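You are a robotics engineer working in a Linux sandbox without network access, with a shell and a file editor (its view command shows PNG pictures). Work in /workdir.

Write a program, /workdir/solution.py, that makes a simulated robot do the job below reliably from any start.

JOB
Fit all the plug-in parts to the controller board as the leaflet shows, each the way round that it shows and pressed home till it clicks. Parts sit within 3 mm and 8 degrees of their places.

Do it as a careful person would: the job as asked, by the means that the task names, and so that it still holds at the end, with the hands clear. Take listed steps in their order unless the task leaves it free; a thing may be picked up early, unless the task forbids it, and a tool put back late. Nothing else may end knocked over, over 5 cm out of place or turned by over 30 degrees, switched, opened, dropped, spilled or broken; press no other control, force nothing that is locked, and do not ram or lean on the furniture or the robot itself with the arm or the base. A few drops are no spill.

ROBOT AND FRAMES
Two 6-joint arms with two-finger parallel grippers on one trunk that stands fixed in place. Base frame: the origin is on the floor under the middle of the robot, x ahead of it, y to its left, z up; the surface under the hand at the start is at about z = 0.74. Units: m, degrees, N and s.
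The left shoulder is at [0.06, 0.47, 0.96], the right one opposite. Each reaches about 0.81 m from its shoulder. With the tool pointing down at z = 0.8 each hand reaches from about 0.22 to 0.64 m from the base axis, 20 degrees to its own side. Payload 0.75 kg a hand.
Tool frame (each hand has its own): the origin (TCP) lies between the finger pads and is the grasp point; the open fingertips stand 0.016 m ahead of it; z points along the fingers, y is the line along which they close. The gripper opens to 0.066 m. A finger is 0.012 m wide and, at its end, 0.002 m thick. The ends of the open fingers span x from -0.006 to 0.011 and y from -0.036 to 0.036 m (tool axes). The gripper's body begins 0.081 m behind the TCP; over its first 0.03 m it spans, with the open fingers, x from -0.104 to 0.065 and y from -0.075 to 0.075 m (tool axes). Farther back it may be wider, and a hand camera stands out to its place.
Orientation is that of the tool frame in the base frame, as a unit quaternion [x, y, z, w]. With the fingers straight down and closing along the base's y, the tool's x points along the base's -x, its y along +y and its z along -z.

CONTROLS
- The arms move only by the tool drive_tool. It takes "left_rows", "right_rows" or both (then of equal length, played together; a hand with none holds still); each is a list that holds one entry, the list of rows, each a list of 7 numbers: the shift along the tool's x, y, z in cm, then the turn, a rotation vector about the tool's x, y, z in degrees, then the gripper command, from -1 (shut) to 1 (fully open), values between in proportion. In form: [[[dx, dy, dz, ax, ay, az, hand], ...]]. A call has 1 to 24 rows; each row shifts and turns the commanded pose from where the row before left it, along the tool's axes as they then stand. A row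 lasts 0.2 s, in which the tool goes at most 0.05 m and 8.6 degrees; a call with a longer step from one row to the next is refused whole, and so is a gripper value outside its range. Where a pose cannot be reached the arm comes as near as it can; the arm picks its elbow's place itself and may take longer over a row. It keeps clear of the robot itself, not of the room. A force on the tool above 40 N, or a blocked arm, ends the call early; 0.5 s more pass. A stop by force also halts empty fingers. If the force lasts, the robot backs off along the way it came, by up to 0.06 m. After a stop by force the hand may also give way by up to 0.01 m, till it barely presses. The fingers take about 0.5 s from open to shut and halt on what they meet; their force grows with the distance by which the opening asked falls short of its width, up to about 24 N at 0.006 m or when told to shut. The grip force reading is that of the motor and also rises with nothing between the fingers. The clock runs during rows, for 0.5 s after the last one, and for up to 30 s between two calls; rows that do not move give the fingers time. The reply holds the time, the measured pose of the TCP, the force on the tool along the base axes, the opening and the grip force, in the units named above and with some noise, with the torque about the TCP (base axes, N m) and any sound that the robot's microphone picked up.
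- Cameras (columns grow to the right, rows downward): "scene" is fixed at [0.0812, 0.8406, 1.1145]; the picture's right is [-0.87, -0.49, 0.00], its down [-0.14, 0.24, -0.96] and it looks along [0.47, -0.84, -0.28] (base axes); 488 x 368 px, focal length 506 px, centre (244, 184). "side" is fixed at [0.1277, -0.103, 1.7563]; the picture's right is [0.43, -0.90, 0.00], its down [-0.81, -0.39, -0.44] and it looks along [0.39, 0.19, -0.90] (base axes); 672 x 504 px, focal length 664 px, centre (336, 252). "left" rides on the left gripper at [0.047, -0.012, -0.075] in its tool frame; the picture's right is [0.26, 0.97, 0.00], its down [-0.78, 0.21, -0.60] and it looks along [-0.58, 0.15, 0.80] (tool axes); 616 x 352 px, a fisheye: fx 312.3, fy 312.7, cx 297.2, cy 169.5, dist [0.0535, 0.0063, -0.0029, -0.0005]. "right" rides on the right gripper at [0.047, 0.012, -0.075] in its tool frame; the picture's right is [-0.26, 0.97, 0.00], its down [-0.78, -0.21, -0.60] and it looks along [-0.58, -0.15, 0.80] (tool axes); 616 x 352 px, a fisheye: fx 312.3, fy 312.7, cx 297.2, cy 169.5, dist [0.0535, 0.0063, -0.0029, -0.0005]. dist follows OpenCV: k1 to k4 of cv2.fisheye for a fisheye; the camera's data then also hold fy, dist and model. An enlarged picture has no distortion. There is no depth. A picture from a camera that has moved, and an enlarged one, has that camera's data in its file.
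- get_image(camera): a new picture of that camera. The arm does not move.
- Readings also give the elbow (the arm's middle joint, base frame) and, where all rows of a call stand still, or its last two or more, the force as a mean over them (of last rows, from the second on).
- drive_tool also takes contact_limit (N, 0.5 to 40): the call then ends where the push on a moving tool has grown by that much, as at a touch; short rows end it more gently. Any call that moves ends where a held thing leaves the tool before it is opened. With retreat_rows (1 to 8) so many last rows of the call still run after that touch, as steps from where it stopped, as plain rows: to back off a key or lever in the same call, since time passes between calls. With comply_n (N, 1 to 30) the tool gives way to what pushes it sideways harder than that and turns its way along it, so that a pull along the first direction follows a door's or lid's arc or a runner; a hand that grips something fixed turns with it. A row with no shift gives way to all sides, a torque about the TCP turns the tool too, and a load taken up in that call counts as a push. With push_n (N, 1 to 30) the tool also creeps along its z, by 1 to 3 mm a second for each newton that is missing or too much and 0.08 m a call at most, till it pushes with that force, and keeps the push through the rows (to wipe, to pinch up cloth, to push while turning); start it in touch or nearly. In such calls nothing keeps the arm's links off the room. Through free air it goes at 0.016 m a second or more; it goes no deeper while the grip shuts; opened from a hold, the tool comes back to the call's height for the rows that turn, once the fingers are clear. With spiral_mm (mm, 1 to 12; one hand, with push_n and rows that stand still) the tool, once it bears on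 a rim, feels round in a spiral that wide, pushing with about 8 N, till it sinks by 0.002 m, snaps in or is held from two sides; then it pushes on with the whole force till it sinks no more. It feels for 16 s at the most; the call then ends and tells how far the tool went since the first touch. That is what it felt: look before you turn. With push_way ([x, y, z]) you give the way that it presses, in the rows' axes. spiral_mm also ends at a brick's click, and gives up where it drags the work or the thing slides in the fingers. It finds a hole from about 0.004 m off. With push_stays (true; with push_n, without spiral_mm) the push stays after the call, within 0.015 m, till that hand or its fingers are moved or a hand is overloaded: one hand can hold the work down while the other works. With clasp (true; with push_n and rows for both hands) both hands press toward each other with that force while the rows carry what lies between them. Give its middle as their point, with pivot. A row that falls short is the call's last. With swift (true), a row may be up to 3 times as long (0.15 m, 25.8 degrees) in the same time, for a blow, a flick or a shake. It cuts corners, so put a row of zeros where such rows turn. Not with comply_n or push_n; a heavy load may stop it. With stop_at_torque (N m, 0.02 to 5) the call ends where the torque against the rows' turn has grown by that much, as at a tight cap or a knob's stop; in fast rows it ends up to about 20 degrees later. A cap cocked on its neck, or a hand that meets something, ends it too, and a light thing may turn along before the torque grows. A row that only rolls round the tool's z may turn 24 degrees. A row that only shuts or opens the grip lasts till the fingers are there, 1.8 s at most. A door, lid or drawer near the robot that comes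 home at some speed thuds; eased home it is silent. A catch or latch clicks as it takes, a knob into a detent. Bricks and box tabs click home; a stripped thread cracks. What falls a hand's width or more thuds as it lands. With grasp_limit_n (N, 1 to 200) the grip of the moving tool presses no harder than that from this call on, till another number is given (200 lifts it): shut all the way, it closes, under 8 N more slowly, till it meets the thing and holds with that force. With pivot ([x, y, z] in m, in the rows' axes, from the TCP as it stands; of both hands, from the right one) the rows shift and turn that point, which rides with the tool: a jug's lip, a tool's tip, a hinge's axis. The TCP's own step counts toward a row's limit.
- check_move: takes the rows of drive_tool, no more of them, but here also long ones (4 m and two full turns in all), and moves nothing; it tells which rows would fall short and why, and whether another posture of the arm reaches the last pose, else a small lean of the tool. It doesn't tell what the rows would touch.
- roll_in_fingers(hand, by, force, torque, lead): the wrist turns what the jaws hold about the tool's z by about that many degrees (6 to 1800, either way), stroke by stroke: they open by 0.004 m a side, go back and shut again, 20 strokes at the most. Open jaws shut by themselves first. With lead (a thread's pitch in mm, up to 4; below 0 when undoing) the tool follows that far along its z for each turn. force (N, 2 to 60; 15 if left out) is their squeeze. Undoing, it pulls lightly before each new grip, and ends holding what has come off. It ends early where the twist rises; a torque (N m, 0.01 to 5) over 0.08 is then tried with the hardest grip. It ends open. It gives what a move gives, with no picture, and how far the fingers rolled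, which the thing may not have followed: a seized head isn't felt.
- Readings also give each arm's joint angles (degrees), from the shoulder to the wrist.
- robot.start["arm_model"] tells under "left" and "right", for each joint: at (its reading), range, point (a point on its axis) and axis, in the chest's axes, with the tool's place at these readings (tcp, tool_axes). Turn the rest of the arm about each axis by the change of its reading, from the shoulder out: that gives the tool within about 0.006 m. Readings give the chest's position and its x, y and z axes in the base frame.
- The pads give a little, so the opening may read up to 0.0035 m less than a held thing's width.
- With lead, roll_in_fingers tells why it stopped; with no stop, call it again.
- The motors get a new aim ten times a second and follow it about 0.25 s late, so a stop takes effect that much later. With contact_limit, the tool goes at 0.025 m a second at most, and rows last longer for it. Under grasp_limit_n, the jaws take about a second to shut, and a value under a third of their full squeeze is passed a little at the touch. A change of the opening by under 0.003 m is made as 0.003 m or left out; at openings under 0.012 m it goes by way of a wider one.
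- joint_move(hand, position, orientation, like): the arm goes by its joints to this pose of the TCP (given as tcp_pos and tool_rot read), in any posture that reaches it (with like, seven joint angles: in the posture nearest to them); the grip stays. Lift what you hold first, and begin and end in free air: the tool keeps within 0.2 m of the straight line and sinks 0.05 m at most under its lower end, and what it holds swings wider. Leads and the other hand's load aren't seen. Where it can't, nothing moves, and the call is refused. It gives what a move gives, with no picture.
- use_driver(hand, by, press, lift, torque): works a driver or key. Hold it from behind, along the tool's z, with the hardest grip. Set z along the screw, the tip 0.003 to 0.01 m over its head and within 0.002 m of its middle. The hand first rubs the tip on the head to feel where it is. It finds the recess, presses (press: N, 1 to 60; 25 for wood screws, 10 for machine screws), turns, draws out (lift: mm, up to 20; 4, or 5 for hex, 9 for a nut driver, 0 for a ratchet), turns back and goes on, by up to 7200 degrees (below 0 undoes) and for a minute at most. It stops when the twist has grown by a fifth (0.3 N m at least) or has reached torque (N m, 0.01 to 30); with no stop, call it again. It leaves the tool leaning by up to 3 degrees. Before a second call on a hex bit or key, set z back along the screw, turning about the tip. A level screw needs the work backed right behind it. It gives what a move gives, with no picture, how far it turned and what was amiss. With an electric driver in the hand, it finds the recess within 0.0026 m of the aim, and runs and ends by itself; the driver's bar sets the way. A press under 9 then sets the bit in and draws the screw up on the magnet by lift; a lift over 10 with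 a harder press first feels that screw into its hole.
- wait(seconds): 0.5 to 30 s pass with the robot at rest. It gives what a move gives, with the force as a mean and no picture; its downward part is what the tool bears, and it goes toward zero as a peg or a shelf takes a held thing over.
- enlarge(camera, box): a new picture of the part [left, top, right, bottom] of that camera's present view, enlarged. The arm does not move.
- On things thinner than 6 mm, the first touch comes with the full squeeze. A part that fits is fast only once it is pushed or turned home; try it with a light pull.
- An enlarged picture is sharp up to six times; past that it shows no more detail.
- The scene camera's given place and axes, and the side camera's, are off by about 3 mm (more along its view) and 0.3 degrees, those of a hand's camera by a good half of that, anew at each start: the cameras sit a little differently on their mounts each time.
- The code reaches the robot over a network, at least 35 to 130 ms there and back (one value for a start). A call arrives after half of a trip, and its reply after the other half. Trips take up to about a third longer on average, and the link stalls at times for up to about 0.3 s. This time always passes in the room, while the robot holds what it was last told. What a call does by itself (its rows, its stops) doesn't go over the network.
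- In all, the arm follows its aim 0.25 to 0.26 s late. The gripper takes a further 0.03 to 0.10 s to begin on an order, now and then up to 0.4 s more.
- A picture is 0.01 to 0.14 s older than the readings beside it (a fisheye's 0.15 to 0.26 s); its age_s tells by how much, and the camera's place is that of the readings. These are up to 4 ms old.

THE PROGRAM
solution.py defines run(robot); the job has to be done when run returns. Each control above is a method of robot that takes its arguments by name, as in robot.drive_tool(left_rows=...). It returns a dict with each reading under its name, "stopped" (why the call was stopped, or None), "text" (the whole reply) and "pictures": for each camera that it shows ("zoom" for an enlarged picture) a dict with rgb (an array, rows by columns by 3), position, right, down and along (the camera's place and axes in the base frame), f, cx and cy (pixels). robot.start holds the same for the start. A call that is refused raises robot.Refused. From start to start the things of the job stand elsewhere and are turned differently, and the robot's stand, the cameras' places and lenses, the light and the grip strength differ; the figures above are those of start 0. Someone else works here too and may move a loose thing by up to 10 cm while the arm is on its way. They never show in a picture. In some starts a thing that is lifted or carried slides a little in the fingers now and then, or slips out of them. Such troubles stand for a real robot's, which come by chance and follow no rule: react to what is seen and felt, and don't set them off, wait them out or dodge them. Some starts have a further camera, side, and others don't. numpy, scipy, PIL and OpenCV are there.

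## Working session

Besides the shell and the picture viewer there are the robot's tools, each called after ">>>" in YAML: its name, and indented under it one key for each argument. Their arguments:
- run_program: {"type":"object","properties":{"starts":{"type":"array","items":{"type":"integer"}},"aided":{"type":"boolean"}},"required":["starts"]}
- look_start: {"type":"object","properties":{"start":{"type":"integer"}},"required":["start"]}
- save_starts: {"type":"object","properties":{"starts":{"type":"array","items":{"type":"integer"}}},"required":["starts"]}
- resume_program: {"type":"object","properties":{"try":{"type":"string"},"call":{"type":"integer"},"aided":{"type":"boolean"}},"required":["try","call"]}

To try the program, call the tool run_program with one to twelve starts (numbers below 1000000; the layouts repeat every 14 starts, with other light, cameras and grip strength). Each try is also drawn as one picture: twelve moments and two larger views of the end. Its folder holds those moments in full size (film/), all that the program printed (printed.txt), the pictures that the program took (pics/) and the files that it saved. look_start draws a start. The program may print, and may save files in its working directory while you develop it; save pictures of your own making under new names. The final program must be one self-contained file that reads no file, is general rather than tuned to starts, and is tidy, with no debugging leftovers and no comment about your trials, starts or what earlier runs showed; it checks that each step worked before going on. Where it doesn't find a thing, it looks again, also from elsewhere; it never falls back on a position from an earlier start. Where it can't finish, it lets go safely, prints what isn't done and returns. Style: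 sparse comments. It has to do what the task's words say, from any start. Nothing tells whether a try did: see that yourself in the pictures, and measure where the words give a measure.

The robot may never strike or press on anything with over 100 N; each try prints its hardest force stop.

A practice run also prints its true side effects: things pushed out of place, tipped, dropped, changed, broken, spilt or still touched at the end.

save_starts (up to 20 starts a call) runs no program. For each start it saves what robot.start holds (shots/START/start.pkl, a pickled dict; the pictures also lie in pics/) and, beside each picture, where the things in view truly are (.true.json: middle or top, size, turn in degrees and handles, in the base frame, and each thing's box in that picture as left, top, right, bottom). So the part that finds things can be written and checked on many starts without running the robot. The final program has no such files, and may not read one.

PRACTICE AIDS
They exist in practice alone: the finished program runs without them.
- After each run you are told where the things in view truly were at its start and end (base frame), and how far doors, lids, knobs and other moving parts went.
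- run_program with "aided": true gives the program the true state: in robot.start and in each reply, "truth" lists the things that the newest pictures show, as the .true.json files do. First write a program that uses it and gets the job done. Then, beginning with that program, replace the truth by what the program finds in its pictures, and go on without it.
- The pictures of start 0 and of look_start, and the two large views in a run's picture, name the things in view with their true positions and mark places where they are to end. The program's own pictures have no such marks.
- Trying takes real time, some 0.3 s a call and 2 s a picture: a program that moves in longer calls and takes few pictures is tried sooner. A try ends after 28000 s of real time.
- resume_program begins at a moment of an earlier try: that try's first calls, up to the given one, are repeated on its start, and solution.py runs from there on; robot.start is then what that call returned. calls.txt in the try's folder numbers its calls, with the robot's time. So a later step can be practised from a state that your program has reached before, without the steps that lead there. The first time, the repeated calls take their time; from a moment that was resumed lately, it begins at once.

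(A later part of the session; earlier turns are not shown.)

```bash
cd /workdir && cat src/base.py src/vision.py
```

```text
from contextlib import suppress
from functools import cache, cached_property, lru_cache, partial
from itertools import pairwise

import cv2
import numpy as np
from scipy.spatial import KDTree
from scipy.spatial.transform import Rotation

RAD = np.pi / 180
X, Y, Z = np.eye(3)


def unit(v):
    v = np.asarray(v, float)
    return v / np.linalg.norm(v)


def cross(a, b):
    return np.stack([a[..., 1] * b[..., 2] - a[..., 2] * b[..., 1], a[..., 2] * b[..., 0] - a[..., 0] * b[..., 2],
                     a[..., 0] * b[..., 1] - a[..., 1] * b[..., 0]], -1)


def dot(a, b):
    return np.einsum('...i,...i->...', a, b)


def units(a):
    return a / (np.sqrt(dot(a, a))[..., None] + 1e-12)


def rot(v):
    return cv2.Rodrigues(np.asarray(v, float))[0]


def rotvec(R):
    return Rotation.from_matrix(R[:3, :3]).as_rotvec()


def frame(R=None, p=None):
    R, p = np.eye(3) if R is None else R, np.zeros(3) if p is None else np.asarray(p)
    T = np.zeros(np.broadcast_shapes(R.shape[:-2], p.shape[:-1]) + (4, 4))
    T[..., :3, :3], T[..., :3, 3], T[..., 3, 3] = R, p, 1
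    return T


def inv(T):
    R = np.swapaxes(T[..., :3, :3], -1, -2)
    return frame(R, -dot(R, T[..., None, :3, 3]))


def apply(T, pts):
    """Points through a pose; a stack of poses gives a stack of results."""
    pts = np.asarray(pts, float)
    return pts @ np.swapaxes(T[..., :3, :3], -1, -2) + (T[..., None, :3, 3] if pts.ndim > 1 else T[..., :3, 3])


def shifted(T, d):
    return frame(None, d) @ T


def about(k, a):
    """Turns about the axis k, for one angle or an array of them."""
    R = np.zeros(np.shape(a) + (3, 3))
    i, j = (k + 1) % 3, (k + 2) % 3
    R[..., k, k], R[..., i, i], R[..., j, j], R[..., j, i], R[..., i, j] = 1, np.cos(a), np.cos(a), np.sin(a), -np.sin(a)
    return R


rx, ry, rz = (partial(about, k) for k in range(3))


def ramp(x):
    return np.clip(x, 0, 1)


def combinations(*values):
    return [g.ravel() for g in np.meshgrid(*values, indexing='ij')]


def blend(A, B, t):
    R = A[:3, :3] @ rot(t * rotvec(A[:3, :3].T @ B[:3, :3]))
    return frame(R, A[:3, 3] + t * (B[:3, 3] - A[:3, 3]))


def twist(x, pivot):
    turn = rot(x[3:])
    return frame(turn, pivot + x[:3] - turn @ pivot)


def gap(A, B):
    return np.linalg.norm(A[:3, 3] - B[:3, 3]), np.linalg.norm(rotvec(A[:3, :3].T @ B[:3, :3]))


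class Chain:
    """Kinematics of one arm; q is waist, shoulder, elbow, forearm roll, wrist pitch, wrist roll."""
    USED = [0, 1, 3, 4, 5, 6]
    TOOL = ry(np.pi / 2)

    def __init__(self, model, chest):
        pts, axes = np.array(model['point']), np.array(model['axis'])
        mirror = np.sign(axes[0][2])
        self.signs = np.array([mirror, 1, 1, mirror, 1, mirror])
        self.limits = np.array(model['range'])[self.USED] * RAD
        self.shoulder = pts[1] + chest
        self.stand, self.offset, self.shunned = np.eye(4), np.zeros(6), []
        upper = pts[3] - pts[1]
        self.l1 = np.linalg.norm(upper)
        self.l2 = np.linalg.norm(pts[5] - pts[3])
        self.l3 = np.linalg.norm(np.array(model['tcp']) - pts[5])
        self.bend = np.arccos(upper[2] / self.l1) - model['at'][1] * RAD

    def links(self, q):
        a = np.moveaxis(q * self.signs, -1, 0)
        R1 = rz(a[0])
        elbow = self.shoulder + self.l1 * (R1 @ ry(a[1] + self.bend))[..., 2]
        R3 = R1 @ ry(a[1] + a[2] - np.pi / 2)
        wrist = elbow + self.l2 * R3[..., 0]
        R = R3 @ rx(a[3]) @ ry(a[4]) @ rx(a[5]) @ self.TOOL
        return apply(self.stand, elbow), apply(self.stand, wrist), self.stand @ frame(R, wrist + self.l3 * R[..., 2])

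    def fk(self, q):
        return self.links(q)[2]

    def solve(self, T):
        """Postures for one tool pose or a stack of them, and the strain of each (inf: out of reach)."""
        T = inv(self.stand) @ T
        w = T[..., :3, 3] - self.l3 * T[..., :3, 2] - self.shoulder
        span = np.linalg.norm(w, axis=-1)
        d = np.clip(span, 0.1, self.l1 + self.l2 - 1e-5)
        waist = np.arctan2(w[..., 1], w[..., 0])
        drop = np.arctan2(np.hypot(w[..., 0], w[..., 1]), w[..., 2])
        upper = drop - np.arccos((self.l1 ** 2 + d * d - self.l2 ** 2) / (2 * self.l1 * d))
        fore = drop + np.arccos((self.l2 ** 2 + d * d - self.l1 ** 2) / (2 * self.l2 * d))
        M = np.swapaxes(rz(waist) @ ry(fore - np.pi / 2), -1, -2) @ T[..., :3, :3] @ self.TOOL.T
        q = np.stack([waist, upper - self.bend, fore - upper + self.bend, np.arctan2(M[..., 1, 0], -M[..., 2, 0]),
                      np.arccos(np.clip(M[..., 0, 0], -1, 1)), np.arctan2(M[..., 0, 1], M[..., 0, 2])], -1) * self.signs
        slack = np.minimum(q - self.offset - self.limits[:, 0], self.limits[:, 1] - q + self.offset) / RAD
        others = np.delete(slack, 1, -1).min(-1)
        stretch = 1 - (self.l1 + self.l2 - span) / 0.055
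        strain = 2 * ramp(stretch) ** 3 + 3 * ramp(1 - slack[..., 1] / 9) ** 2 + 2 * ramp(1 - others / 20) ** 2 + \
            3 * ramp(1 - q[..., 4] / (32 * RAD)) ** 2 + sum(2 * ramp(1 - np.abs(q - bad).max(-1) / (25 * RAD)) for bad in self.shunned)
        ok = (stretch < 0.955) & (span > 0.2) & (others > 9) & (slack[..., 1] > 0) & (q[..., 4] > 9 * RAD)
        return q, np.where(ok, strain, np.inf)

    def ik(self, T):
        return self.solve(T)[0]

    def axes(self, q):
        """Each joint's axis, and a point on it."""
        a = q * self.signs
        elbow, wrist, T = self.links(q)
        R1 = rz(a[0])
        R4 = R1 @ ry(a[1] + a[2] - np.pi / 2) @ rx(a[3])
        axes = np.array([Z, R1[:, 1], R1[:, 1], R4[:, 0], R4[:, 1], T[:3, 2]]) * self.signs[:, None]
        return axes, np.array([self.shoulder, self.shoulder, elbow, wrist, wrist, wrist]), T

    def jacobian(self, q):
        axes, points, T = self.axes(q)
        return np.vstack([cross(axes, T[:3, 3] - points).T, axes.T])

    def load(self, q):
        """Rough torque of the arm's own weight on each joint."""
        axes, p, T = self.axes(q)
        masses = ((0.8, 0.3 * p[1] + 0.7 * p[2], 2), (0.75, 0.45 * p[2] + 0.55 * p[3], 3), (0.95, apply(T, [-0.01, 0, -0.115]), 6))
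        return sum(m * -9.81 * cross(axes, c - p)[:, 2] * (np.arange(6) < n) for m, c, n in masses)


# ---------------------------------------------------------------- solids and pictures

# colour, how far the hue may stray, how far the brightness may stray
PAINTS = {
    'black': ((46, 47, 48), 0.14, 0.45), 'white': ((195, 196, 192), 0.10, 0.45), 'grey': ((120, 120, 125), 0.12, 0.5),
    'metal': ((150, 153, 156), 0.17, 1.0), 'gold': ((115, 97, 48), 0.33, 0.8), 'red': ((165, 48, 45), 0.28, 0.55),
    'purple': ((97, 61, 139), 0.19, 0.6), 'blue': ((49, 94, 180), 0.2, 0.6), 'yellow': ((197, 168, 49), 0.2, 0.6),
    'teal': ((46, 124, 127), 0.17, 0.55), 'orange': ((200, 114, 49), 0.22, 0.55), 'green': ((63, 142, 85), 0.17, 0.55),
    'pcb': ((48, 90, 60), 0.20, 0.5), 'pink': ((172, 142, 152), 0.10, 0.5), 'slate': ((62, 62, 66), 0.14, 0.5),
    'hole': ((14, 14, 15), 0.2, 0.4), 'mat': ((85, 111, 127), 0.07, 0.42), 'table': ((180, 181, 180), 0.06, 0.38),
    'wood': ((165, 135, 92), 0.10, 0.45),
}
PAINT_NAMES = list(PAINTS)
METAL = PAINT_NAMES.index('metal')


def tint(rgb):
    """Two hue values and a log brightness for each colour."""
    rgb = np.asarray(rgb, np.float32)
    r, g, b = rgb[..., 0], rgb[..., 1], rgb[..., 2]
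    m = (r + g + b) / 3 + 22
    return np.stack([(r - g) * 0.707 / m, (r + g - 2 * b) * 0.408 / m, np.log(m)], -1)


PAINT_TINT = tint([p[0] for p in PAINTS.values()])
PAINT_SPREAD = np.array([(p[1], p[1], p[2]) for p in PAINTS.values()], np.float32)


def likeness(tints, paint):
    d = (tints - PAINT_TINT[paint]) / PAINT_SPREAD[paint]
    return np.exp(-0.5 * (d[..., 0] ** 2 + d[..., 1] ** 2 + d[..., 2] ** 2))


def white_balance(rgb):
    """Gains under which the most of a wide view looks like the mat and the table."""
    some = np.float32(rgb[::8, ::8].reshape(-1, 3))
    red, blue = combinations(*[np.exp(np.linspace(-0.24, 0.24, 25))] * 2)
    gains = np.float32([red, np.ones_like(red), blue]).T
    hues = tint(some[some[:, 1] > 60] * gains[:, None])[..., :2]
    offs = (hues - PAINT_TINT[PAINT_NAMES.index(name), :2] for name in ('mat', 'table'))
    return gains[np.argmax(sum(np.sqrt(np.exp(-dot(off, off) / 0.035 ** 2).sum(1)) for off in offs))]


def exposure(rgb):
    """Gains that bring the mat, or else the board or the table, to its known colour."""
    some = rgb[::6, ::6].reshape(-1, 3)
    tints = tint(some)
    for name, share, darkest in (('mat', 0.05, 60), ('pcb', 0.08, 45), ('table', 0.15, 120)):
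        like = (np.linalg.norm(tints[:, :2] - PAINT_TINT[PAINT_NAMES.index(name), :2], axis=1) < 0.08) & (some[:, 1] > darkest)
        if like.mean() > share:
            return np.float32(PAINTS[name][0] / np.median(some[like], 0))
    return np.ones(3, np.float32)


def box(x, y, z0, sx, sy, z1, paint, bevel=0.0, weight=1.0):
    return (x - sx / 2, y - sy / 2, z0), (x + sx / 2, y + sy / 2, z1), paint, False, bevel, weight


def disc(x, y, z0, size, z1, paint, bevel=0.0, weight=1.0):
    return (x - size / 2, y - size / 2, z0), (x + size / 2, y + size / 2, z1), paint, True, bevel, weight


class Solid:
    """A rigid thing of upright boxes and cylinders, given in mm."""

    def __init__(self, solids):
        self.lo = np.array([s[0] for s in solids]) / 1000
        self.hi = np.array([s[1] for s in solids]) / 1000
        self.round = np.array([s[3] for s in solids])
        self.middle = (self.lo.min(0) + self.hi.max(0)) / 2
        self.size = self.hi.max(0) - self.lo.min(0)

    def corners(self, i):
        lo, hi = self.lo[i], self.hi[i]
        if not self.round[i]:
            return np.stack(combinations(*zip(lo, hi)), 1)
        a, z = combinations(np.arange(12) * 30 * RAD, (lo[2], hi[2]))
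        return np.stack([np.cos(a), np.sin(a), 0 * a], 1) * (hi - lo) / 2 + (hi + lo) / 2 * (X + Y) + np.outer(z, Z)

    def hits(self, eye, rays):
        """For each ray and solid, where the ray enters (in ray lengths); inf for a miss."""
        rays = np.where(np.abs(rays) < 1e-9, 1e-9, rays).astype(np.float32)
        near, far = [], []
        for k in range(3):
            a = np.outer(1 / rays[:, k], (self.lo[:, k] - eye[k]).astype(np.float32))
            b = np.outer(1 / rays[:, k], (self.hi[:, k] - eye[k]).astype(np.float32))
            near.append(np.minimum(a, b))
            far.append(np.maximum(a, b))
        if self.round.any():
            c = ((self.lo + self.hi) / 2 - eye)[self.round, :2]
            radius = (self.hi - self.lo)[self.round, 0] / 2
            aa = dot(rays[:, :2], rays[:, :2])[:, None]
            t = rays[:, :2] @ c.T / aa
            left = t * t - (dot(c, c) - radius ** 2) / aa
            near[0][:, self.round] = np.where(left > 0, t - np.sqrt(np.abs(left)), np.inf)
            far[0][:, self.round] = t + np.sqrt(np.abs(left))
        enter = np.maximum(np.maximum(near[0], near[1]), near[2])
        return np.where((enter <= np.minimum(np.minimum(far[0], far[1]), far[2])) & (enter > 0), enter, np.inf)

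    def hides(self, eye, pts):
        return self.hits(eye, pts - eye).min(1) < 1


class Shape(Solid):
    """A solid with its paints and edges."""

    def __init__(self, solids):
        super().__init__(solids)
        self.paint = np.array([PAINT_NAMES.index(s[2]) for s in solids])
        self.trust = np.array([s[5] for s in solids])
        edges = [e + (i,) for i, s in enumerate(solids) for e in self.edges_of(i, s[4] / 1000)]
        self.e0, self.e1, self.na, self.nb, self.bevel, self.kind, self.solid = map(np.array, zip(*edges))
        self.length = np.linalg.norm(self.e1 - self.e0, axis=1)
        self.hull = np.concatenate([self.corners(i) for i in range(len(solids))])
        self.centre = np.average((self.lo + self.hi) / 2, 0, np.prod(self.hi - self.lo, 1))
        self.bulk = self.hi[0] - self.lo[0] if np.ptp(self.hi[0] - self.lo[0]) < 0.015 and self.hi[0, 2] - self.lo[0, 2] > 0.01 else self.size

    def edges_of(self, i, r):
        """Ends, the normals of both faces, the rounding and the kind (0 corner, 1 print, 2 flank of a cylinder)."""
        lo, hi = self.lo[i], self.hi[i]
        mid, half = (lo + hi) / 2, (hi - lo) / 2 - r
        flat = (hi - lo) < 1e-4
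        kind = int(flat.any())
        if self.round[i]:
            ring = [np.array([np.cos(a), np.sin(a), 0]) for a in np.linspace(0, 2 * np.pi, 21)]
            for s in (np.sign(mid[2]),) if kind else (1, -1):
                c = mid + s * half[2] * Z
                for a, b in zip(ring, ring[1:]):
                    yield c + a * half[0] * 1.008, c + b * half[0] * 1.008, s * Z, unit(a + b), r, kind
                if not kind:
                    yield c, 2 * mid - c, X, -X, half[0] + r, 2
            return
        for k in np.flatnonzero(~flat):
            a, b = sorted(np.delete(np.arange(3), k), key=lambda j: not flat[j])
            for sa in (np.sign(mid[a]) or 1,) if kind else (1, -1):
                for sb in (1, -1):
                    na, nb, run = sa * np.eye(3)[a], sb * np.eye(3)[b], half * np.eye(3)[k]
                    c = mid + half * (na + nb)
                    yield c - run, c + run, na, nb, r, kind

    def edge_points(self, eye, e, t):
        """The seen point at the fraction t of each edge e, the way out of the solid there, and the faces on both sides."""
        run = self.e1[e] - self.e0[e]
        core = self.e0[e] + t[:, None] * run
        fa, fb = dot(self.na[e], eye - core), dot(self.nb[e], eye - core)
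        kind = self.kind[e]
        crease = (fa > 0) & (fb > 0) & (kind == 0)
        out = units(cross(run, core - eye))
        hint = np.where((kind == 1)[:, None], self.nb[e], self.na[e] + self.nb[e])
        out *= np.where(dot(out, hint) < 0, -1, 1)[:, None]
        pts = core + self.bevel[e][:, None] * np.where(crease[:, None], units(hint), out)
        faces = np.stack([self.na[e], self.nb[e]], 1) * np.stack([fa > 0, fb > 0], 1)[..., None] * (kind == 0)[:, None, None]
        swap = np.where(crease, dot(self.nb[e], out) < dot(self.na[e], out), fb > 0)
        faces[swap] = faces[swap, ::-1]
        return pts, out, crease, faces, np.where(kind == 1, fa > 0, (fa > 0) | (fb > 0) | (kind == 2))

    def outline(self, eye, spacing, up=0 * Z, keep=None):
        """Points on the edges seen from eye, with the paints inside and outside (-1: unknown). Metal gleams where it faces up."""
        n = np.maximum(self.length / spacing, 0)
        count = np.floor(np.cumsum(n) + 0.5).astype(int)
        count = np.diff(count, prepend=0)
        e = np.repeat(np.arange(len(n)), count)
        t = (np.arange(len(e)) - np.repeat(np.cumsum(count) - count, count) + 0.5) / count[e]
        pts, out, crease, faces, ok = self.edge_points(eye, e, t)
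        if keep is not None:
            ok &= keep(pts)
        e, pts, out, crease, faces = e[ok], pts[ok], out[ok], crease[ok], faces[ok]
        depth = self.hits(eye, pts + 6e-5 * out - eye)
        depth[np.arange(len(e)), self.solid[e]] = np.inf
        first = depth.argmin(1)
        reach = depth[np.arange(len(e)), first]
        ok = reach > 1 - 3e-4 / np.linalg.norm(pts - eye, axis=1)
        inner = self.paint[self.solid[e]]
        outer = np.where(crease, inner, np.where(np.isfinite(reach), self.paint[first], -1))
        lit = faces @ up > 0.6
        gleam = (inner == METAL) * (1 * lit[:, 0] - lit[:, 1])
        weight = self.trust[self.solid[e]] * np.where(gleam, 1.0, np.where((inner == outer) | (inner == METAL) & up.any(), 0.35, 1.0))
        found = dict(e=e, pts=pts, out=out, inner=inner, outer=outer, weight=weight, gleam=gleam)
        return {k: v[ok] for k, v in found.items()}


class View:
    """A pinhole picture with its camera's pose."""

    def __init__(self, rgb, f, cx, cy, pose):
        gains = exposure(rgb)
        self.rgb, self.cast = rgb * gains[1], gains / gains[1]
        self.f, self.centre, self.pose = f, np.array([cx, cy]), pose
        self.levels = [self.rgb]
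        self.seen, self.sky = None, 0

    @property
    def eye(self):
        return self.pose[:3, 3]

    def level(self, k):
        while len(self.levels) <= k:
            self.levels.append(cv2.pyrDown(self.levels[-1]))
        return self.levels[k]

    def pixels(self, cam_pts):
        return self.centre + self.f * cam_pts[..., :2] / np.maximum(cam_pts[..., 2:], 1e-3)

    def project(self, pts):
        return self.pixels(apply(inv(self.pose), pts))

    def rays(self, uv):
        d = (np.asarray(uv, float) - self.centre) / self.f
        return np.concatenate([d, np.ones(d.shape[:-1] + (1,))], -1) @ self.pose[:3, :3].T

    def ground(self, uv, z):
        d = self.rays(uv)
        return self.eye + d * ((z - self.eye[2]) / d[..., 2])[..., None]

    def inside(self, uv, border=4):
        h, w = self.rgb.shape[:2]
        ok = (uv[..., 0] > border) & (uv[..., 1] > border) & (uv[..., 0] < w - border) & (uv[..., 1] < h - border)
        if self.seen is not None:
            ok &= self.seen[np.clip(uv[..., 1], 0, h - 1).astype(int), np.clip(uv[..., 0], 0, w - 1).astype(int)] > 0
        return ok

    def sample(self, uv, level=0):
        uv = (uv / 2 ** level).astype(np.float32)
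        return cv2.remap(self.level(level), uv[..., 0], uv[..., 1], cv2.INTER_LINEAR, borderMode=cv2.BORDER_REPLICATE)


REACH = 9


def in_sight(eye, pts, others):
    ok = np.ones(len(pts), bool)
    for other, U in others:
        ok &= ~other.hides(apply(inv(U), eye), apply(inv(U), pts))
    return ok


def edge_evidence(view, shape, T, level, others, count):
    """How well the picture shows each edge point of the shape, at each offset (pixels) across the edge."""
    C = inv(view.pose) @ T
    eye = inv(C)[:3, 3]
    span = np.linalg.norm(eye - shape.middle)
    spacing = max(np.sum(np.sort(shape.size)[1:]) * 5 / count, 3 * span / view.f) if shape.size.max() < 0.1 else \
        max(5e-4, span * 3200 / view.f / count)
    o = shape.outline(eye, spacing, view.sky * T[2, :3], lambda p: view.inside(view.pixels(apply(C, p))))
    ok = in_sight(view.eye, apply(T, o['pts'] + 4e-4 * o['out']), others)
    if ok.sum() < 12:
        return None
    o = {k: v[ok] for k, v in o.items()}
    cam = apply(C, o['pts'])
    uv = view.pixels(cam)
    run = view.pixels(cam + 1e-4 * units(shape.e1 - shape.e0)[o['e']] @ C[:3, :3].T) - uv
    weight = o['weight'] * np.clip(np.linalg.norm(run, axis=1) * cam[:, 2] / view.f / 1e-4 * 1.2, 0, 1)
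    run = units(run)
    normal = np.stack([run[:, 1], -run[:, 0]], 1)
    normal *= np.sign(dot(normal, view.pixels(cam + 1e-4 * o['out'] @ C[:3, :3].T) - uv))[:, None]
    step = 2 ** level
    line = uv[:, None] + normal[:, None] * (step * np.arange(-REACH - 2, REACH + 3))[None, :, None]
    along = max(step, 2) * run[:, None]
    rgb = (view.sample(line, level) + view.sample(line + along, level) + view.sample(line - along, level)) / 3
    jump = np.linalg.norm(rgb[:, 3:-1] - rgb[:, 1:-3], axis=2) / (rgb[:, 2:-2].mean(2) + 50)
    tints = tint(rgb)
    inner, outer = o['inner'][:, None], o['outer'][:, None]
    fits = 0.08 + likeness(tints[:, :-4], inner)
    beyond = np.where(outer < 0, 1.15 - likeness(tints[:, 4:], inner) * (inner != METAL) * 0.8, 0.15 + likeness(tints[:, 4:], np.maximum(outer, 0)))
    a, b, c = jump[:, :-2], jump[:, 1:-1], jump[:, 2:]
    peak = (b >= a) & (b > c)
    offset = step * (np.arange(-REACH + 1, REACH) + np.where(peak, 0.5 * (a - c) / np.minimum(a - 2 * b + c, -1e-6), 0))
    contrary = o['gleam'][:, None] * (tints[:, 4:-2, 2] - tints[:, 2:-4, 2]) > 0
    strength = peak * b * b / (b * b + 0.12 ** 2) * np.sqrt(fits * beyond)[:, 1:-1] * np.where(contrary, 0.3, 1)
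    grad = (np.concatenate([normal, -dot(normal, cam[:, :2] / cam[:, 2:])[:, None]], 1) * view.f / cam[:, 2:]) @ view.pose[:3, :3].T
    J = np.concatenate([grad, cross(apply(T, o['pts']) - apply(T, shape.middle), grad)], 1)
    return J, offset, strength, weight, weight * spacing * 1000


def fit_pose(views, shape, T, spread, levels, others=(), count=260):
    """Refine the pose T, whose likely error (shift, turn; base axes) the columns of spread span.

    Gives the pose, how well its edges show, their length in the pictures (mm) and the covariance."""
    prior, stiff = T, np.linalg.inv(spread @ spread.T)
    for level in levels:
        found = [e for view in views if (e := edge_evidence(view, shape, T, level, others, count))]
        if not found:
            return T, 0.0, 0.0, spread @ spread.T
        J, offset, strength, weight, length = map(np.concatenate, zip(*found))
        step, pivot = 2 ** level, apply(T, shape.middle)
        off = np.concatenate([pivot - apply(prior, shape.middle), rotvec(T[:3, :3] @ prior[:3, :3].T)])
        d = np.zeros(6)
        for width in (4.0, 3.0, 2.0, 1.4, 1.0, 0.8) if level else (3.0, 2.0, 1.3, 0.9, 0.7, 0.7):
            vote = strength ** 2 * np.exp(-0.5 * ((offset - (J @ d)[:, None]) / (width * step)) ** 2)
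            total = vote.sum(1)
            w = weight * total / (total + 0.08) / (2.0 * step * max(width, 1)) ** 2
            H = (J.T * w) @ J + stiff
            d = np.linalg.solve(H, (J.T * w) @ ((vote * offset).sum(1) / (total + 1e-9)) - stiff @ off)
        T = twist(d, pivot) @ T
    shown = (strength * np.exp(-0.5 * ((offset - (J @ d)[:, None]) / (1.1 * max(step, 1.5))) ** 2)).max(1)
    return T, np.average(shown, weights=length), length.sum(), np.linalg.inv(H)


def loose(shift, turn):
    return np.diag(np.concatenate([np.ones(3) * shift, np.ones(3) * turn * RAD]))
```

```bash
cd /workdir && cat src/job.py
```

```text
# ---------------------------------------------------------------- the job

class Job(Workplace):
    PATIENCE = 14
    LEEWAY = 0.045  # how far from where it stood the board may be left

    def __init__(self, robot):
        super().__init__(robot)
        self.place = self.route = None
        self.holder = self.held = self.span = None
        self.strikes, self.luck = 0, np.random.default_rng(0)

    @property
    def shape(self):
        return SHAPES[self.place.kind]

    @property
    def part(self):
        return self.holder.pose @ self.held

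    def tool_for(self, pose, rise=0.0):
        return shifted(pose @ inv(self.held), rise * Z)

    def hold(self, arm, pose):
        self.holder, self.held = arm, inv(arm.pose) @ pose
        arm.load = apply(self.held, self.shape.hull)

    def let_go(self, arm, opening):
        arm.work_jaws(opening)
        arm.load = arm.load[:0]
        if arm is self.holder:
            self.holder = None

    def close_on(self, arm, pose, width, leeway=0.0):
        arm.work_jaws(0)
        arm.play([arm.aim])
        note('grip', width * 1e3, arm.width * 1e3)
        held = inv(arm.pose) @ pose
        if not -0.0045 - 0.005 * endwise(held) - leeway < arm.width - width < 0.003 or arm.width < 0.001:
            arm.work_jaws(opened(width))
            raise arm.failure('the fingers did not close on it')
        self.hold(arm, arm.pose @ squared_up(self.place.kind, held, arm.width))
        self.span, self.strikes = width, 0

    def see_held(self, views, others=()):
        """Measure how the part lies in the fingers; False if the pictures don't tell."""
        seen = locate_held(views, self.place.kind, self.holder, self.held, self.hands() + list(others))
        pose = self.place.nearest(seen.pose, self.part)
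        trace('held', views, [(self.shape, pose)], seen.edges, seen.score, int(seen.evidence), rel(self.part, pose), 'w', self.holder.width * 1e3, prior=self.part, part=self.place.kind, hands=[(a.pose, a.width, a.side) for a in self.arms], board=self.cal.board, holder=self.arms.index(self.holder), filled=[k for k, p in enumerate(self.places) if p.filled])
        if seen.score > 0.4:
            self.hold(self.holder, pose)
        return seen.score > 0.4

    def glance(self):
        return self.see_held([self.holder.look(apply(self.part, self.shape.middle), 0.034)])

    def whims(self):
        """After failures, other grasps get their chance."""
        groups = self.route.grasps.group
        return self.luck.random(groups.max() + 1)[groups] * min(self.place.failures, 4) * 0.6

    def around(self, seen, shadow, daring):
        """The heights of all but the sighted part."""
        heights = self.with_board(self.chart.heights(daring, shadow))
        if 'fuse' in seen.kind and seen.pose[2, 2] > 0.9 and seen.middle[2] < MAT_TOP + 0.02:
            heights.add_shape(SHAPES['stand'], shifted(seen.pose, -0.002 * Z))
        return heights

    def choose_pick(self, seen, shadow):
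        """The arm, the part's turn, the grasp and the jaws' width for the cheapest way from where the part lies to its place."""
        route, g, turns, whims, options = self.route, self.route.grasps, self.place.turns, self.whims(), []
        for daring, thorough, enough in ((0, False, 3), (1, False, 3.5), (0, True, 5), (1, True, np.inf), (2, True, np.inf)):
            heights = self.around(seen, shadow, daring)
            for arm in self.arms:
                costs = route.costs(arm, seen.pose @ turns, g.tools, opened(g.width), heights)
                cost, i = route.first_grasp(arm, costs.min(0) + whims, thorough)
                options.append((cost + 1.5 * daring, arm, turns[costs[:, i].argmin()], g.tools[i], g.width[i]))
            best = min(options, key=lambda o: o[0])
            note('pick', *['%s %.1f' % (o[1].name, o[0]) for o in options[-2:]])
            if best[0] < enough + 0.5 * self.place.failures:
                return best[1:]
        return None

    def choose_rough_pick(self, seen, shadow):
        """The same for a part that has first to be fetched to a better spot."""
        for daring in (1, 2):
            heights = self.around(seen, shadow, daring)
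            (cost, tool, width), arm = min(((rough_grasp(arm, seen, heights), arm) for arm in self.arms), key=lambda o: o[0][0])
            note('ROUGH', arm.name, cost)
            if cost < np.inf:
                self.place.regrips += 1
                return arm, np.eye(4), inv(seen.pose) @ tool, width
        self.bumps.clear()
        raise Setback('no way to take it')

    def pick(self, seen):
        shadow = self.chart.shadow(seen)
        proper = self.choose_pick(seen, shadow)
        arm, turn, grasp, width = proper or self.choose_rough_pick(seen, shadow)
        seen.pose = seen.pose @ turn
        tool = seen.pose @ grasp
        up = unit(Z - tool[2, 1] * tool[:3, 1])
        note('grasp', arm.name, width * 1e3, 'tilt', np.arccos(-tool[2, 2]) / RAD, 'in part', np.arccos(-grasp[2, 2]) / RAD, 'up', f1(seen.pose[2, :3]), 'q', f1(arm.chain.ik(tool) / RAD))
        self.hints = [seen.middle]
        arm.set_jaws(opened(width, 0.022))
        self.go_alone(arm, shifted(tool, 0.04 * Z - 0.01 * tool[:3, 2]))
        arm.line(shifted(tool, 0.024 * up), 0.01, 2)
        view = arm.look(seen.middle, 0.04)
        again = Sighting([view], seen.kind, seen.pose, across(seen.middle - view.eye, 0.002, 0.15), self.hands() + seen.others).refined()
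        trace('hover', view, [(self.shape, again.pose)], again.edges, again.score, rel(seen.pose, again.pose))
        if again.score < 0.55 * seen.score and self.place.failures % 3 < 2:
            raise Setback('it is no longer there')
        pose = self.place.nearest(again.pose, seen.pose) if again.score > 0.55 * seen.score else seen.pose
        tool = pose @ grasp
        arm.set_jaws(opened(width))
        arm.line(shifted(tool, 0.014 * up), 0.005, 2)
        arm.line(shifted(tool, 0.0007 * up), 0.004, 2)
        miss = arm.settle(tool, 0.001)
        note('settled', miss * 1e3, rel(tool, arm.pose))
        if miss > 0.003:
            if apply(arm.pose, TIP)[2] > apply(tool, TIP)[2] + 0.0025:
                self.bumps += [apply(arm.pose, pts[pts[:, 2] > TIP[2] - 0.003]) for pts in np.split(finger_points(arm.width), 2)]
            raise arm.failure('the fingers did not get to it')
        self.close_on(arm, pose, width, 0.0 if proper else 0.4 * width)
        arm.line(shifted(arm.pose, 0.045 * Z), 0.008, 2)
        if arm.pose[2, 3] < tool[2, 3] + 0.015 or not (self.glance() or not proper and arm.width > 0.4 * width):
            arm.line(tool, 0.008, 2)
            self.let_go(arm, opened(width))
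            raise arm.failure('it did not come up as it should')
        self.strikes = 0 if proper else 2
        self.chart.merit[shadow], self.hints, self.bumps = 0, [], []
        self.take_stock()

    def hand_over(self, pose, grasp, width):
        giver, taker = self.holder, self.other(self.holder)
        self.go_alone(giver, pose)
        giver.settle(pose, 0.003, 1)
        expected = self.part
        taker.set_jaws(opened(width))
        self.travel(taker, taker.chain.ik(expected @ grasp @ frame(None, -0.06 * Z)))
        taker.line(expected @ grasp @ frame(None, -0.028 * Z), 0.01, 2)
        views = [arm.look(apply(expected, self.shape.middle), 0.04) for arm in (giver, taker)]
        if not self.see_held(views):
            raise Setback('it cannot be made out in the fingers')
        part, (off, turned) = self.part, gap(expected, self.part)
        if off > 0.006 or turned > 12 * RAD:
            taker.line(taker.pose @ frame(None, -0.04 * Z))
            return
        middle = apply(part, self.shape.middle)
        again = Sighting(views[1:], self.place.kind, part, across(middle - views[1].eye, 0.001, 0.15), self.hands(), (1, 1, 0), 400)
        note('offer', again.score, rel(part, again.pose))
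        part = again.pose if again.score > 0.5 else part
        taker.line(part @ grasp @ frame(None, -0.01 * Z), 0.005, 1)
        taker.line(part @ grasp, 0.004, 2)
        miss = taker.settle(part @ grasp, 0.001)
        note('settled', miss * 1e3, rel(part @ grasp, taker.pose))
        if miss > 0.003:
            raise taker.failure('the other hand did not get to it')
        giver_opening = opened(self.span, 0.006)
        self.close_on(taker, part, width)
        self.let_go(giver, giver_opening)
        giver.line(giver.pose @ frame(None, -0.06 * Z), 0.008)
        self.park(giver)
        taker.play([taker.aim])
        self.glance()

    def bring(self):
        """Take the held part on toward its place: into it, into the other hand, or to a stop on the table."""
        route, place = self.route, self.place
        for passes in range(5):
            state = self.holder, self.held, self.span
            direct, turn = route.seat_for(*state)
            direct -= place.regrips
            note('direct', self.holder.name, direct)
            if direct > 3.5:
                (stop, pose), (over, plan) = route.stop_for(*state), route.handover(*state, self.whims())
                note('stop', stop, 'across', over)
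                if over < min(direct, stop) and passes < 3:
                    self.hand_over(*plan)
                    continue
                if stop < direct or direct == np.inf:
                    place.regrips += 1
                    return self.put_down(pose if stop < np.inf else None)
            if self.insert(self.seat(place) @ turn):
                return
        raise Setback('it does not lie well in the fingers')

    def post_watcher(self):
        """Bring the free hand's camera to where it sees the held part across the holder's line of sight."""
        point = apply(self.part, self.shape.middle)
        own, others = unit(point - apply(self.holder.pose, self.holder.eye)), self.fixtures()
        others = [(hand_shape(self.span, self.holder.side), self.holder.pose)] + others[:1] + \
            [(shape, T) for shape, T in others[1:] if np.linalg.norm(T[:3, 3] - point) < 0.07]
        pts = apply(self.part, self.shape.middle + np.stack(combinations(*np.outer(self.shape.size, [-0.5, 0, 0.5])), 1))

        def ray_cost(rays):
            bins, index = np.unique(np.round(rays * 6), axis=0, return_inverse=True)
            hidden = np.array([1 - in_sight(point - 0.18 * unit(ray), pts, others).mean() for ray in bins])
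            return 6 * hidden[index.ravel()] + 5 * (rays @ own) ** 2 + ((np.arcsin(-rays[:, 2]) / RAD - 40) / 25) ** 2

        self.take_viewpoint(self.other(self.holder), point, 0.15, ray_cost)

    def gauge(self):
        """Measure the held part against the board, with both cameras."""
        point = apply(self.part, self.shape.middle * [1, 1, 0]) - 0.004 * Z
        views = [arm.look(point, 0.047) for arm in (self.holder, self.other(self.holder))]
        self.tie(views, self.hands() + self.fixtures()[1:] + [(self.shape, self.part)])
        if not self.see_held(views, self.fixtures()):
            raise Setback('it cannot be made out in the fingers')

    def lie(self, pose):
        """How a part lies to its seat: its foot's distance from the seat's upright, its height, tilt and turn (degrees)."""
        T = inv(self.seat(self.place))
        T = self.place.nearest(T @ pose, np.eye(4))
        turn = rotvec(T) / RAD
        return np.hypot(*T[:2, 3]), T[2, 3], np.hypot(*turn[:2]), abs(turn[2])

    def has_entered(self, pose):
        """Whether the part stands in its socket with all of its foot, or with one end deep."""
        (off, height, tilt, turn), depth = self.lie(pose), self.place.depth
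        highest = height + np.sin(tilt * RAD) * 0.4 * self.shape.size[:2].max()
        lowest = apply(inv(self.seat(self.place)) @ pose, self.shape.hull)[:, 2].min()
        deep = highest < max(depth - 0.0008, 0.003) or max(height, lowest + 0.004) < depth
        return deep and off < 0.0014 + 7e-5 * tilt and tilt < 6 + 1500 * depth and turn < 5

    def land(self, seat, aside):
        """Set the part on the socket's rim and drag it outward under a light push; gives the push, if it sank or stands true."""
        arm, depth, bias, short = self.holder, self.place.depth, np.zeros(6), 0.0005
        outward = arm.bearing(seat[:3, 3])[0]
        for _ in range(4):
            above = shifted(self.tool_for(seat, depth + 0.0017), aside - short * outward)
            arm.come_down(above, (above @ self.held)[:3, 3], bias)
            press = Press(arm, self.part[:3, 3], seat[:3, 3], outward * (outward @ bias[:3] - short))
            for k in range(5):
                press.step(7, aside, 0.5 * (k > 0))
                ahead = np.linalg.norm((press.off(aside) + np.outer(np.arange(30) / 1e4, outward)) @ seat[:3, :2] / self.place.play, axis=1)
                if arm.clicked or press.miss[2] < depth - 0.0022 or press.miss[2] < depth + 0.0016 + 0.0004 * k and ahead[0] < 1:
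                    return press
                if k == 0:
                    short = np.clip(short + 0.4 * (press.off(aside) @ outward + 0.0003), -0.001, 0.002)
                if press.stopped or ahead.min() > 1.25:
                    break
            arm.ease()
        return None

    def drive_in(self, seat, aside, firm):
        """Bring the part's foot into the socket and push it as far home as the grasp bears."""
        press = self.land(seat, aside)
        if press is None:
            return
        for force in (11, 15, 19, 23, 27, 30)[:2 if self.route.grasps.shakiness(inv(self.held)) >= 1 else None]:
            caught = force > firm and press.miss[2] > max(self.place.depth - 0.0021, 0.0028)
            if self.holder.clicked or press.stopped or press.miss[2] < -0.0006 - 0.001 * (force < 23) or caught:
                break
            press.step(force, aside * (force < 15))
        self.holder.ease()

    def insert(self, seat):
        """Put the held part into its socket and let go. False if it turns out to lie otherwise in the fingers than planned."""
        arm, place = self.holder, self.place
        self.go_alone(arm, self.tool_for(seat, place.depth + 0.04))
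        note('insert', arm.name, 'tilt', np.arccos(-arm.pose[2, 2]) / RAD, 'q', f1(arm.chain.ik(seat @ inv(self.held)) / RAD))
        arm.line(self.tool_for(seat, place.depth + 0.013), 0.01, 2)
        self.post_watcher()
        arm.listen()
        for attempt in range(4):
            before = self.held
            self.gauge()
            off, turned = gap(before, self.held)
            if turned > 40 * RAD or not self.route.fits(arm, seat, self.held, self.span):
                arm.line(shifted(arm.pose, 0.03 * Z))
                return False
            if off < 0.004 and turned < 8 * RAD:
                tries = min(attempt + place.failures, 2)
                self.drive_in(seat, self.luck.normal(0, 0.0002 * tries, 3) * (X + Y), 15 + 2 * tries)
                if not arm.clicked:
                    self.gauge()
                note('after', arm.clicked, rel(seat, self.part))
                if arm.clicked or self.has_entered(self.part):
                    return self.release()
                low = arm.pose[2, 3]
                arm.line(shifted(arm.pose, 0.009 * Z), 0.004)
                if arm.pose[2, 3] < low + 0.0025:
                    arm.ease()
                    return self.release()
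            arm.line(self.tool_for(seat, place.depth + 0.01), 0.005)
        raise arm.failure('it does not go in')

    def release(self):
        arm, place = self.holder, self.place
        self.let_go(arm, opened(self.span, 0.005))
        place.filled, place.pokes = True, 0
        arm.line(shifted(arm.pose, 0.035 * Z), 0.008, 2)
        place.done = place.clicked = arm.clicked
        self.take_stock()
        self.park(self.other(arm))
        return True

    def sits(self, place, view):
        """Whether the picture shows the part at its seat."""
        seat = shifted(self.seat(place), 0.0004 * Z)
        seen = Sighting([view], place.kind, seat, across(seat[:3, 3] - view.eye, 0.001, 0.3), self.hands() + self.fixtures(place), (2, 1, 0), 300)
        trace('sits', view, [(SHAPES[place.kind], seen.pose)], seen.edges, seen.score, rel(seat, seen.pose))
        return seen.edges > 0.35 and gap(seat, seen.pose)[0] < 0.0015

    def examine(self):
        """A sighting of the part that was left at the place, from three sides, if it is there."""
        place, seat = self.place, self.seat(self.place)
        point, others = apply(seat, self.shape.middle), self.fixtures(place)
        views = self.look_aslant(point, 30 * place.pokes) + [self.look_at(point, 0.14, 0.05, 10)]
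        self.tie(views, self.fixtures()[1:])
        seen = best_of([Sighting(views, place.kind, shifted(seat, h * Z), loose(0.002, 6), others) for h in (0, 0.003, 0.006)], 2)
        trace('examine', views, [(self.shape, seen.pose)], seen.edges, seen.score, rel(seat, seen.pose))
        return seen if seen.score > 0.55 else self.identify(views, place.kind, point + 0.003 * Z, others)

    def poke(self, seen):
        """Press the part home with the shut fingertips."""
        place, seat = self.place, self.seat(self.place)
        top, home = apply(place.nearest(seen.pose, seat), place.top), apply(seat, place.top)
        arm, tool = pressing_pose(self.arms, home, seat[:3, np.argmin(self.shape.size[:2])], self.heights)
        note('poke', arm.name, 'tilt', np.arccos(-tool[2, 2]) / RAD, 'q', f1(arm.chain.ik(tool) / RAD))
        start, bias = shifted(tool, top - home + 0.003 * Z), np.zeros(6)
        arm.set_jaws(0)
        self.go_alone(arm, shifted(start, 0.03 * Z))
        arm.line(shifted(start, 0.006 * Z), 0.008, 0)
        arm.come_down(start, top + 0.003 * Z, bias, 2)
        arm.listen()
        press = Press(arm, apply(arm.pose @ inv(tool), home), home, bias[:3] * (X + Y))
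        downhill = unit(seen.pose[:3, 2] * (X + Y) + 1e-9) * (place.pokes > 0 and self.lie(seen.pose)[2] > 2.5)
        press.step(7, (top - home) * (X + Y), 0)
        for force in (11, 15, 19, 23, 27, 30, 33, 36, 50)[:7 + place.pokes]:
            if arm.clicked or press.stopped or np.linalg.norm(press.off()) > 0.006:
                break
            press.step(force, 0.0025 * downhill * (force < 27))
        arm.ease()
        arm.line(shifted(arm.pose, 0.035 * Z), 0.01)
        place.done = place.clicked = arm.clicked
        place.pokes += 1

    def finish(self):
        """See to a part that was left at its place: press it home, or take it up again."""
        place, seen = self.place, self.examine()
        if seen:
            off, height, tilt, turn = self.lie(seen.pose)
            near = max(off, abs(height)) / 0.001, max(tilt, turn) / 3
            if place.clicked and max(near) < 1.5 or place.pokes > 2 and max(near) < 1.2:
                place.done = True
                return
            if self.has_entered(seen.pose) and place.pokes < 3:
                self.poke(seen)
                return
        place.filled = place.clicked = False
        place.failures += 1
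        place.trouble = 'it did not stay straight in its socket'
        self.take_stock()
        self.route = Route(self.arms, place, self.cal.board, self.heights)
        if seen:
            self.pick(seen)
        else:
            self.search_board(place.kind)

    def free_spot(self):
        """A pose for the held part on a free spot of the mat, whichever way up."""
        arm, hull = self.holder, apply(self.held, self.shape.hull)
        x, y, aside, tilt, roll = combinations(np.arange(-0.09, 0.06, 0.03), np.arange(0.05, 0.33, 0.03) * arm.side,
                                               np.arange(-90, 91, 45) * RAD, np.arange(0, 50, 15) * RAD, np.arange(0, 360, 45) * RAD)
        axes, spots = pointing(aside - 0.5 * arm.side, tilt, roll), apply(self.chart.mat, np.stack([x, y, 0 * x], 1))
        lowest = (axes[:, 2] @ np.concatenate([hull, finger_points(0.04) + 0.002 * Z]).T).min(1)
        tools = frame(axes, spots - np.outer(lowest, Z))
        upward = axes[:, 2] @ self.held[:3, :3]
        cost = pose_costs(arm, tools, opened(self.span), self.heights) - 2 * upward[:, 2] - 6 * np.abs(upward).max(1)
        return tools[np.argmin(cost + 100 * (self.heights.at(spots, 30) - MAT_TOP))] @ self.held

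    def put_down(self, pose=None):
        arm, pose = self.holder, self.free_spot() if pose is None else pose
        self.go_alone(arm, self.tool_for(pose, 0.035))
        before = self.held
        if self.glance() and gap(before, self.held)[1] > 10 * RAD:
            pose = self.free_spot()
            self.go_alone(arm, self.tool_for(pose, 0.035))
        arm.line(self.tool_for(pose, 0.006), 0.008, 2)
        arm.line(self.tool_for(pose, -0.0015), 0.002, 2)
        note('down', rel(pose, self.part))
        arm.ease()
        if self.part[2, 3] > pose[2, 3] + 0.006:
            self.bumps.append(apply(self.part, self.shape.hull))
            self.take_stock()
            raise Setback('it could not be put down')
        self.hints = [apply(self.part, self.shape.middle)]
        self.let_go(arm, opened(self.span))
        arm.line(shifted(arm.pose, 0.04 * Z), 0.008)

    def set_aside(self):
        self.put_down()
        self.scan(self.hints.pop())
        self.take_stock()

    def recover(self):
        """After a setback: take the push off, get clear, and look for the part if it has left the fingers."""
        fell = None
        self.strikes += 1
        self.board_lost |= any(np.all(np.abs(apply(inv(self.cal.board), arm.pose[:3, 3])) < [0.14, 0.1, 0.08]) for arm in self.arms)
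        for arm in sorted(self.arms, key=lambda arm: arm is self.holder):
            arm.ease()
            if arm is self.holder and (arm.width < 0.4 * self.span or self.has_entered(self.part)):
                fell = np.r_[self.part[:2, 3], MAT_TOP]
                self.place.filled = self.lie(self.part)[0] < 0.01
                self.let_go(arm, opened(self.span))
            if np.abs(arm.q - arm.home).max() > 8 * RAD:
                way = -arm.pose[:3, 2] if self.holder is self.other(arm) else Z
                arm.play(arm.straight(arm.pose, shifted(arm.pose, 0.05 * way), 0.008))
        self.park(self.came_last)
        if self.board_lost:
            self.check_board()
        if fell is not None and not self.place.filled:
            note('FELL', f1(fell * 1e3))
            self.scan(fell)
            self.take_stock()
            if np.linalg.norm(fell - self.cal.board[:3, 3]) < 0.22:
                self.search_board(self.place.kind)

    def advance(self):
        if self.place.filled:
            return self.finish()
        self.route = Route(self.arms, self.place, self.cal.board, self.heights)
        if self.holder is None:
            seen = self.find(self.place.kind)
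            if self.has_entered(seen.pose):
                self.place.filled = True
                return None
            self.pick(seen)
        if self.strikes > 1:
            return self.put_down()
        return self.bring()

    def fill(self, place):
        self.place, self.hints, shaken = place, [], False
        place.failures = place.regrips = 0
        for arm in self.arms:
            arm.chain.shunned.clear()
        while not place.done and place.failures + place.regrips < self.PATIENCE:
            try:
                if shaken:
                    self.recover()
                shaken = False
                self.advance()
            except Setback as trouble:
                note('SETBACK', trouble)
                place.trouble, shaken = str(trouble), True
                place.failures += self.PATIENCE if isinstance(trouble, Missing) else 1
        if not place.done:
            self.leave_off()

    def leave_off(self):
        """Get clear of the work with empty hands."""
        for _ in range(5):
            with suppress(Setback):
                self.recover()
                if self.holder:
                    self.set_aside()
                return
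        if self.holder:
            self.let_go(self.holder, opened(self.span))

    def clear_away(self, pts, shift):
        """Set the part that lies at these points aside, out of the board's way. False if no part lies there."""
        near = [(signs, place, spot) for place in self.places for signs, spot in self.chart.spots(place.kind)
                if least_distance(spot[None], pts) < 0.028 and not self.doubts(place.kind, spot)]
        if not near:
            return False
        _, self.place, spot = max(near, key=lambda n: n[0])
        self.route = Route(self.arms, self.place, self.cal.board, self.heights)
        seen = self.inspect(self.place.kind, spot, 0, True)
        if seen:
            self.pick(seen)
            self.bumps.append(apply(shifted(self.cal.board, shift), (BOARD.hull + 0.02 * np.sign(BOARD.hull)) * (X + Y) + 0.01 * Z))
            self.take_stock()
            self.set_aside()
        else:
            self.mistaken.append((self.place.kind, spot))
        return True

    def shift_board(self, steps, cost):
        """Draw the board, as there is room, toward the cheapest of these places, given from where it stood at first."""
        for attempt in range(9):
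            shifts = self.origin + steps - self.cal.board[:3, 3]
            now, (pts, blocked) = cost[np.linalg.norm(shifts, axis=1).argmin()], self.in_the_way(shifts)
            lever = np.min([arm.leverage(self.cal.board[:3, 3], shifts) for arm in self.arms], 0)
            doable = cost + ramp(lever - 0.26)
            best, free = doable.argmin(), (doable + blocked.any((1, 2))).argmin()
            note('shift', f1(shifts[best] * 1e3), cost[best] * 1e3, 'free', f1(shifts[free] * 1e3), cost[free] * 1e3, 'now', now * 1e3, self.farthest(0 * shifts[:1])[0] * 1e3, 'away', f1((self.cal.board[:3, 3] - self.origin) * 1e3))
            try:
                if attempt < 6 and min(cost[free], now) > cost[best] + 0.008 and self.clear_away(pts[best][blocked[best]], shifts[best]):
                    continue
                if cost[free] > now - 0.005 or np.linalg.norm(shifts[free]) < 0.008:
                    return
                self.pull_board(shifts[free])
            except Setback as trouble:
                note('SETBACK', trouble)
                self.leave_off()
            finally:
                self.bumps.clear()
                self.take_stock()

    def draw_board_near(self):
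        """Far sockets are hard to reach, so bring the board nearer, but no socket past the mat's edge."""
        steps = np.stack(combinations(np.arange(-22, 3) * 0.004, np.arange(-10, 11) * 0.004, 0.0), 1)
        nearest = apply(inv(self.chart.mat), [self.seat(place)[:3, 3] for place in self.places])[:, 0].min()
        steps = steps[nearest + steps @ self.chart.mat[:3, 0] > 0.005 - self.chart.half[0]]
        far = np.linalg.norm(steps, axis=1)
        self.shift_board(steps, np.maximum(self.farthest(steps), 0.688) + 0.15 * far + 0.008 * (far > self.LEEWAY - 0.004))

    def put_board_back(self):
        away = self.cal.board[:3, 3] - self.origin
        if np.linalg.norm(away) > self.LEEWAY:
            steps = np.stack(combinations(*[np.arange(-16, 17) * 0.005] * 2, 0.0), 1)
            far = np.linalg.norm(steps, axis=1)
            self.shift_board(steps, 2 * np.maximum(far, self.LEEWAY - 0.008) + 0.1 * np.linalg.norm(steps - away, axis=1))

    def review(self):
        """If a part was heard to come out, look the board over; what isn't seen at its seat no longer counts as done."""
        unseen = [place for place in self.places if place.done and any('pop' in arm.sounds for arm in self.arms)]
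        for turn in (-40, 40):
            for x in (-0.065, 0, 0.065):
                point = apply(self.cal.board, [x, 0.005, 0.03])
                if any(abs(place.seat[0, 3] - x) < 0.035 for place in unseen):
                    view = self.look_at(point, 0.18, 0.08, 20, turn)
                    if self.register(view, self.fixtures()[1:]):
                        unseen = [place for place in unseen if abs(place.seat[0, 3] - x) > 0.05 or not self.sits(place, view)]
        for place in unseen:
            note('UNSEEN', self.places.index(place), place.kind)
            place.done = False

    def fill_all(self):
        for place in self.places:
            if not place.done and (place.under is None or place.under.done):
                note('=====', place.kind, 'cpu', time.process_time(), 'MB', MB())
                self.fill(place)

    def work(self):
        self.get_bearings()
        self.draw_board_near()
        self.fill_all()
        self.review()
        self.fill_all()
        self.put_board_back()
        for arm in self.arms:
            self.park(arm)


def run(robot):
    job = Job(robot)
    try:
        job.work()
    except Setback as trouble:
        print('Stopped:', trouble)
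    for place in job.places:
        if not place.done:
            print('Not done: %s (%s)' % (place.kind, place.trouble))
```

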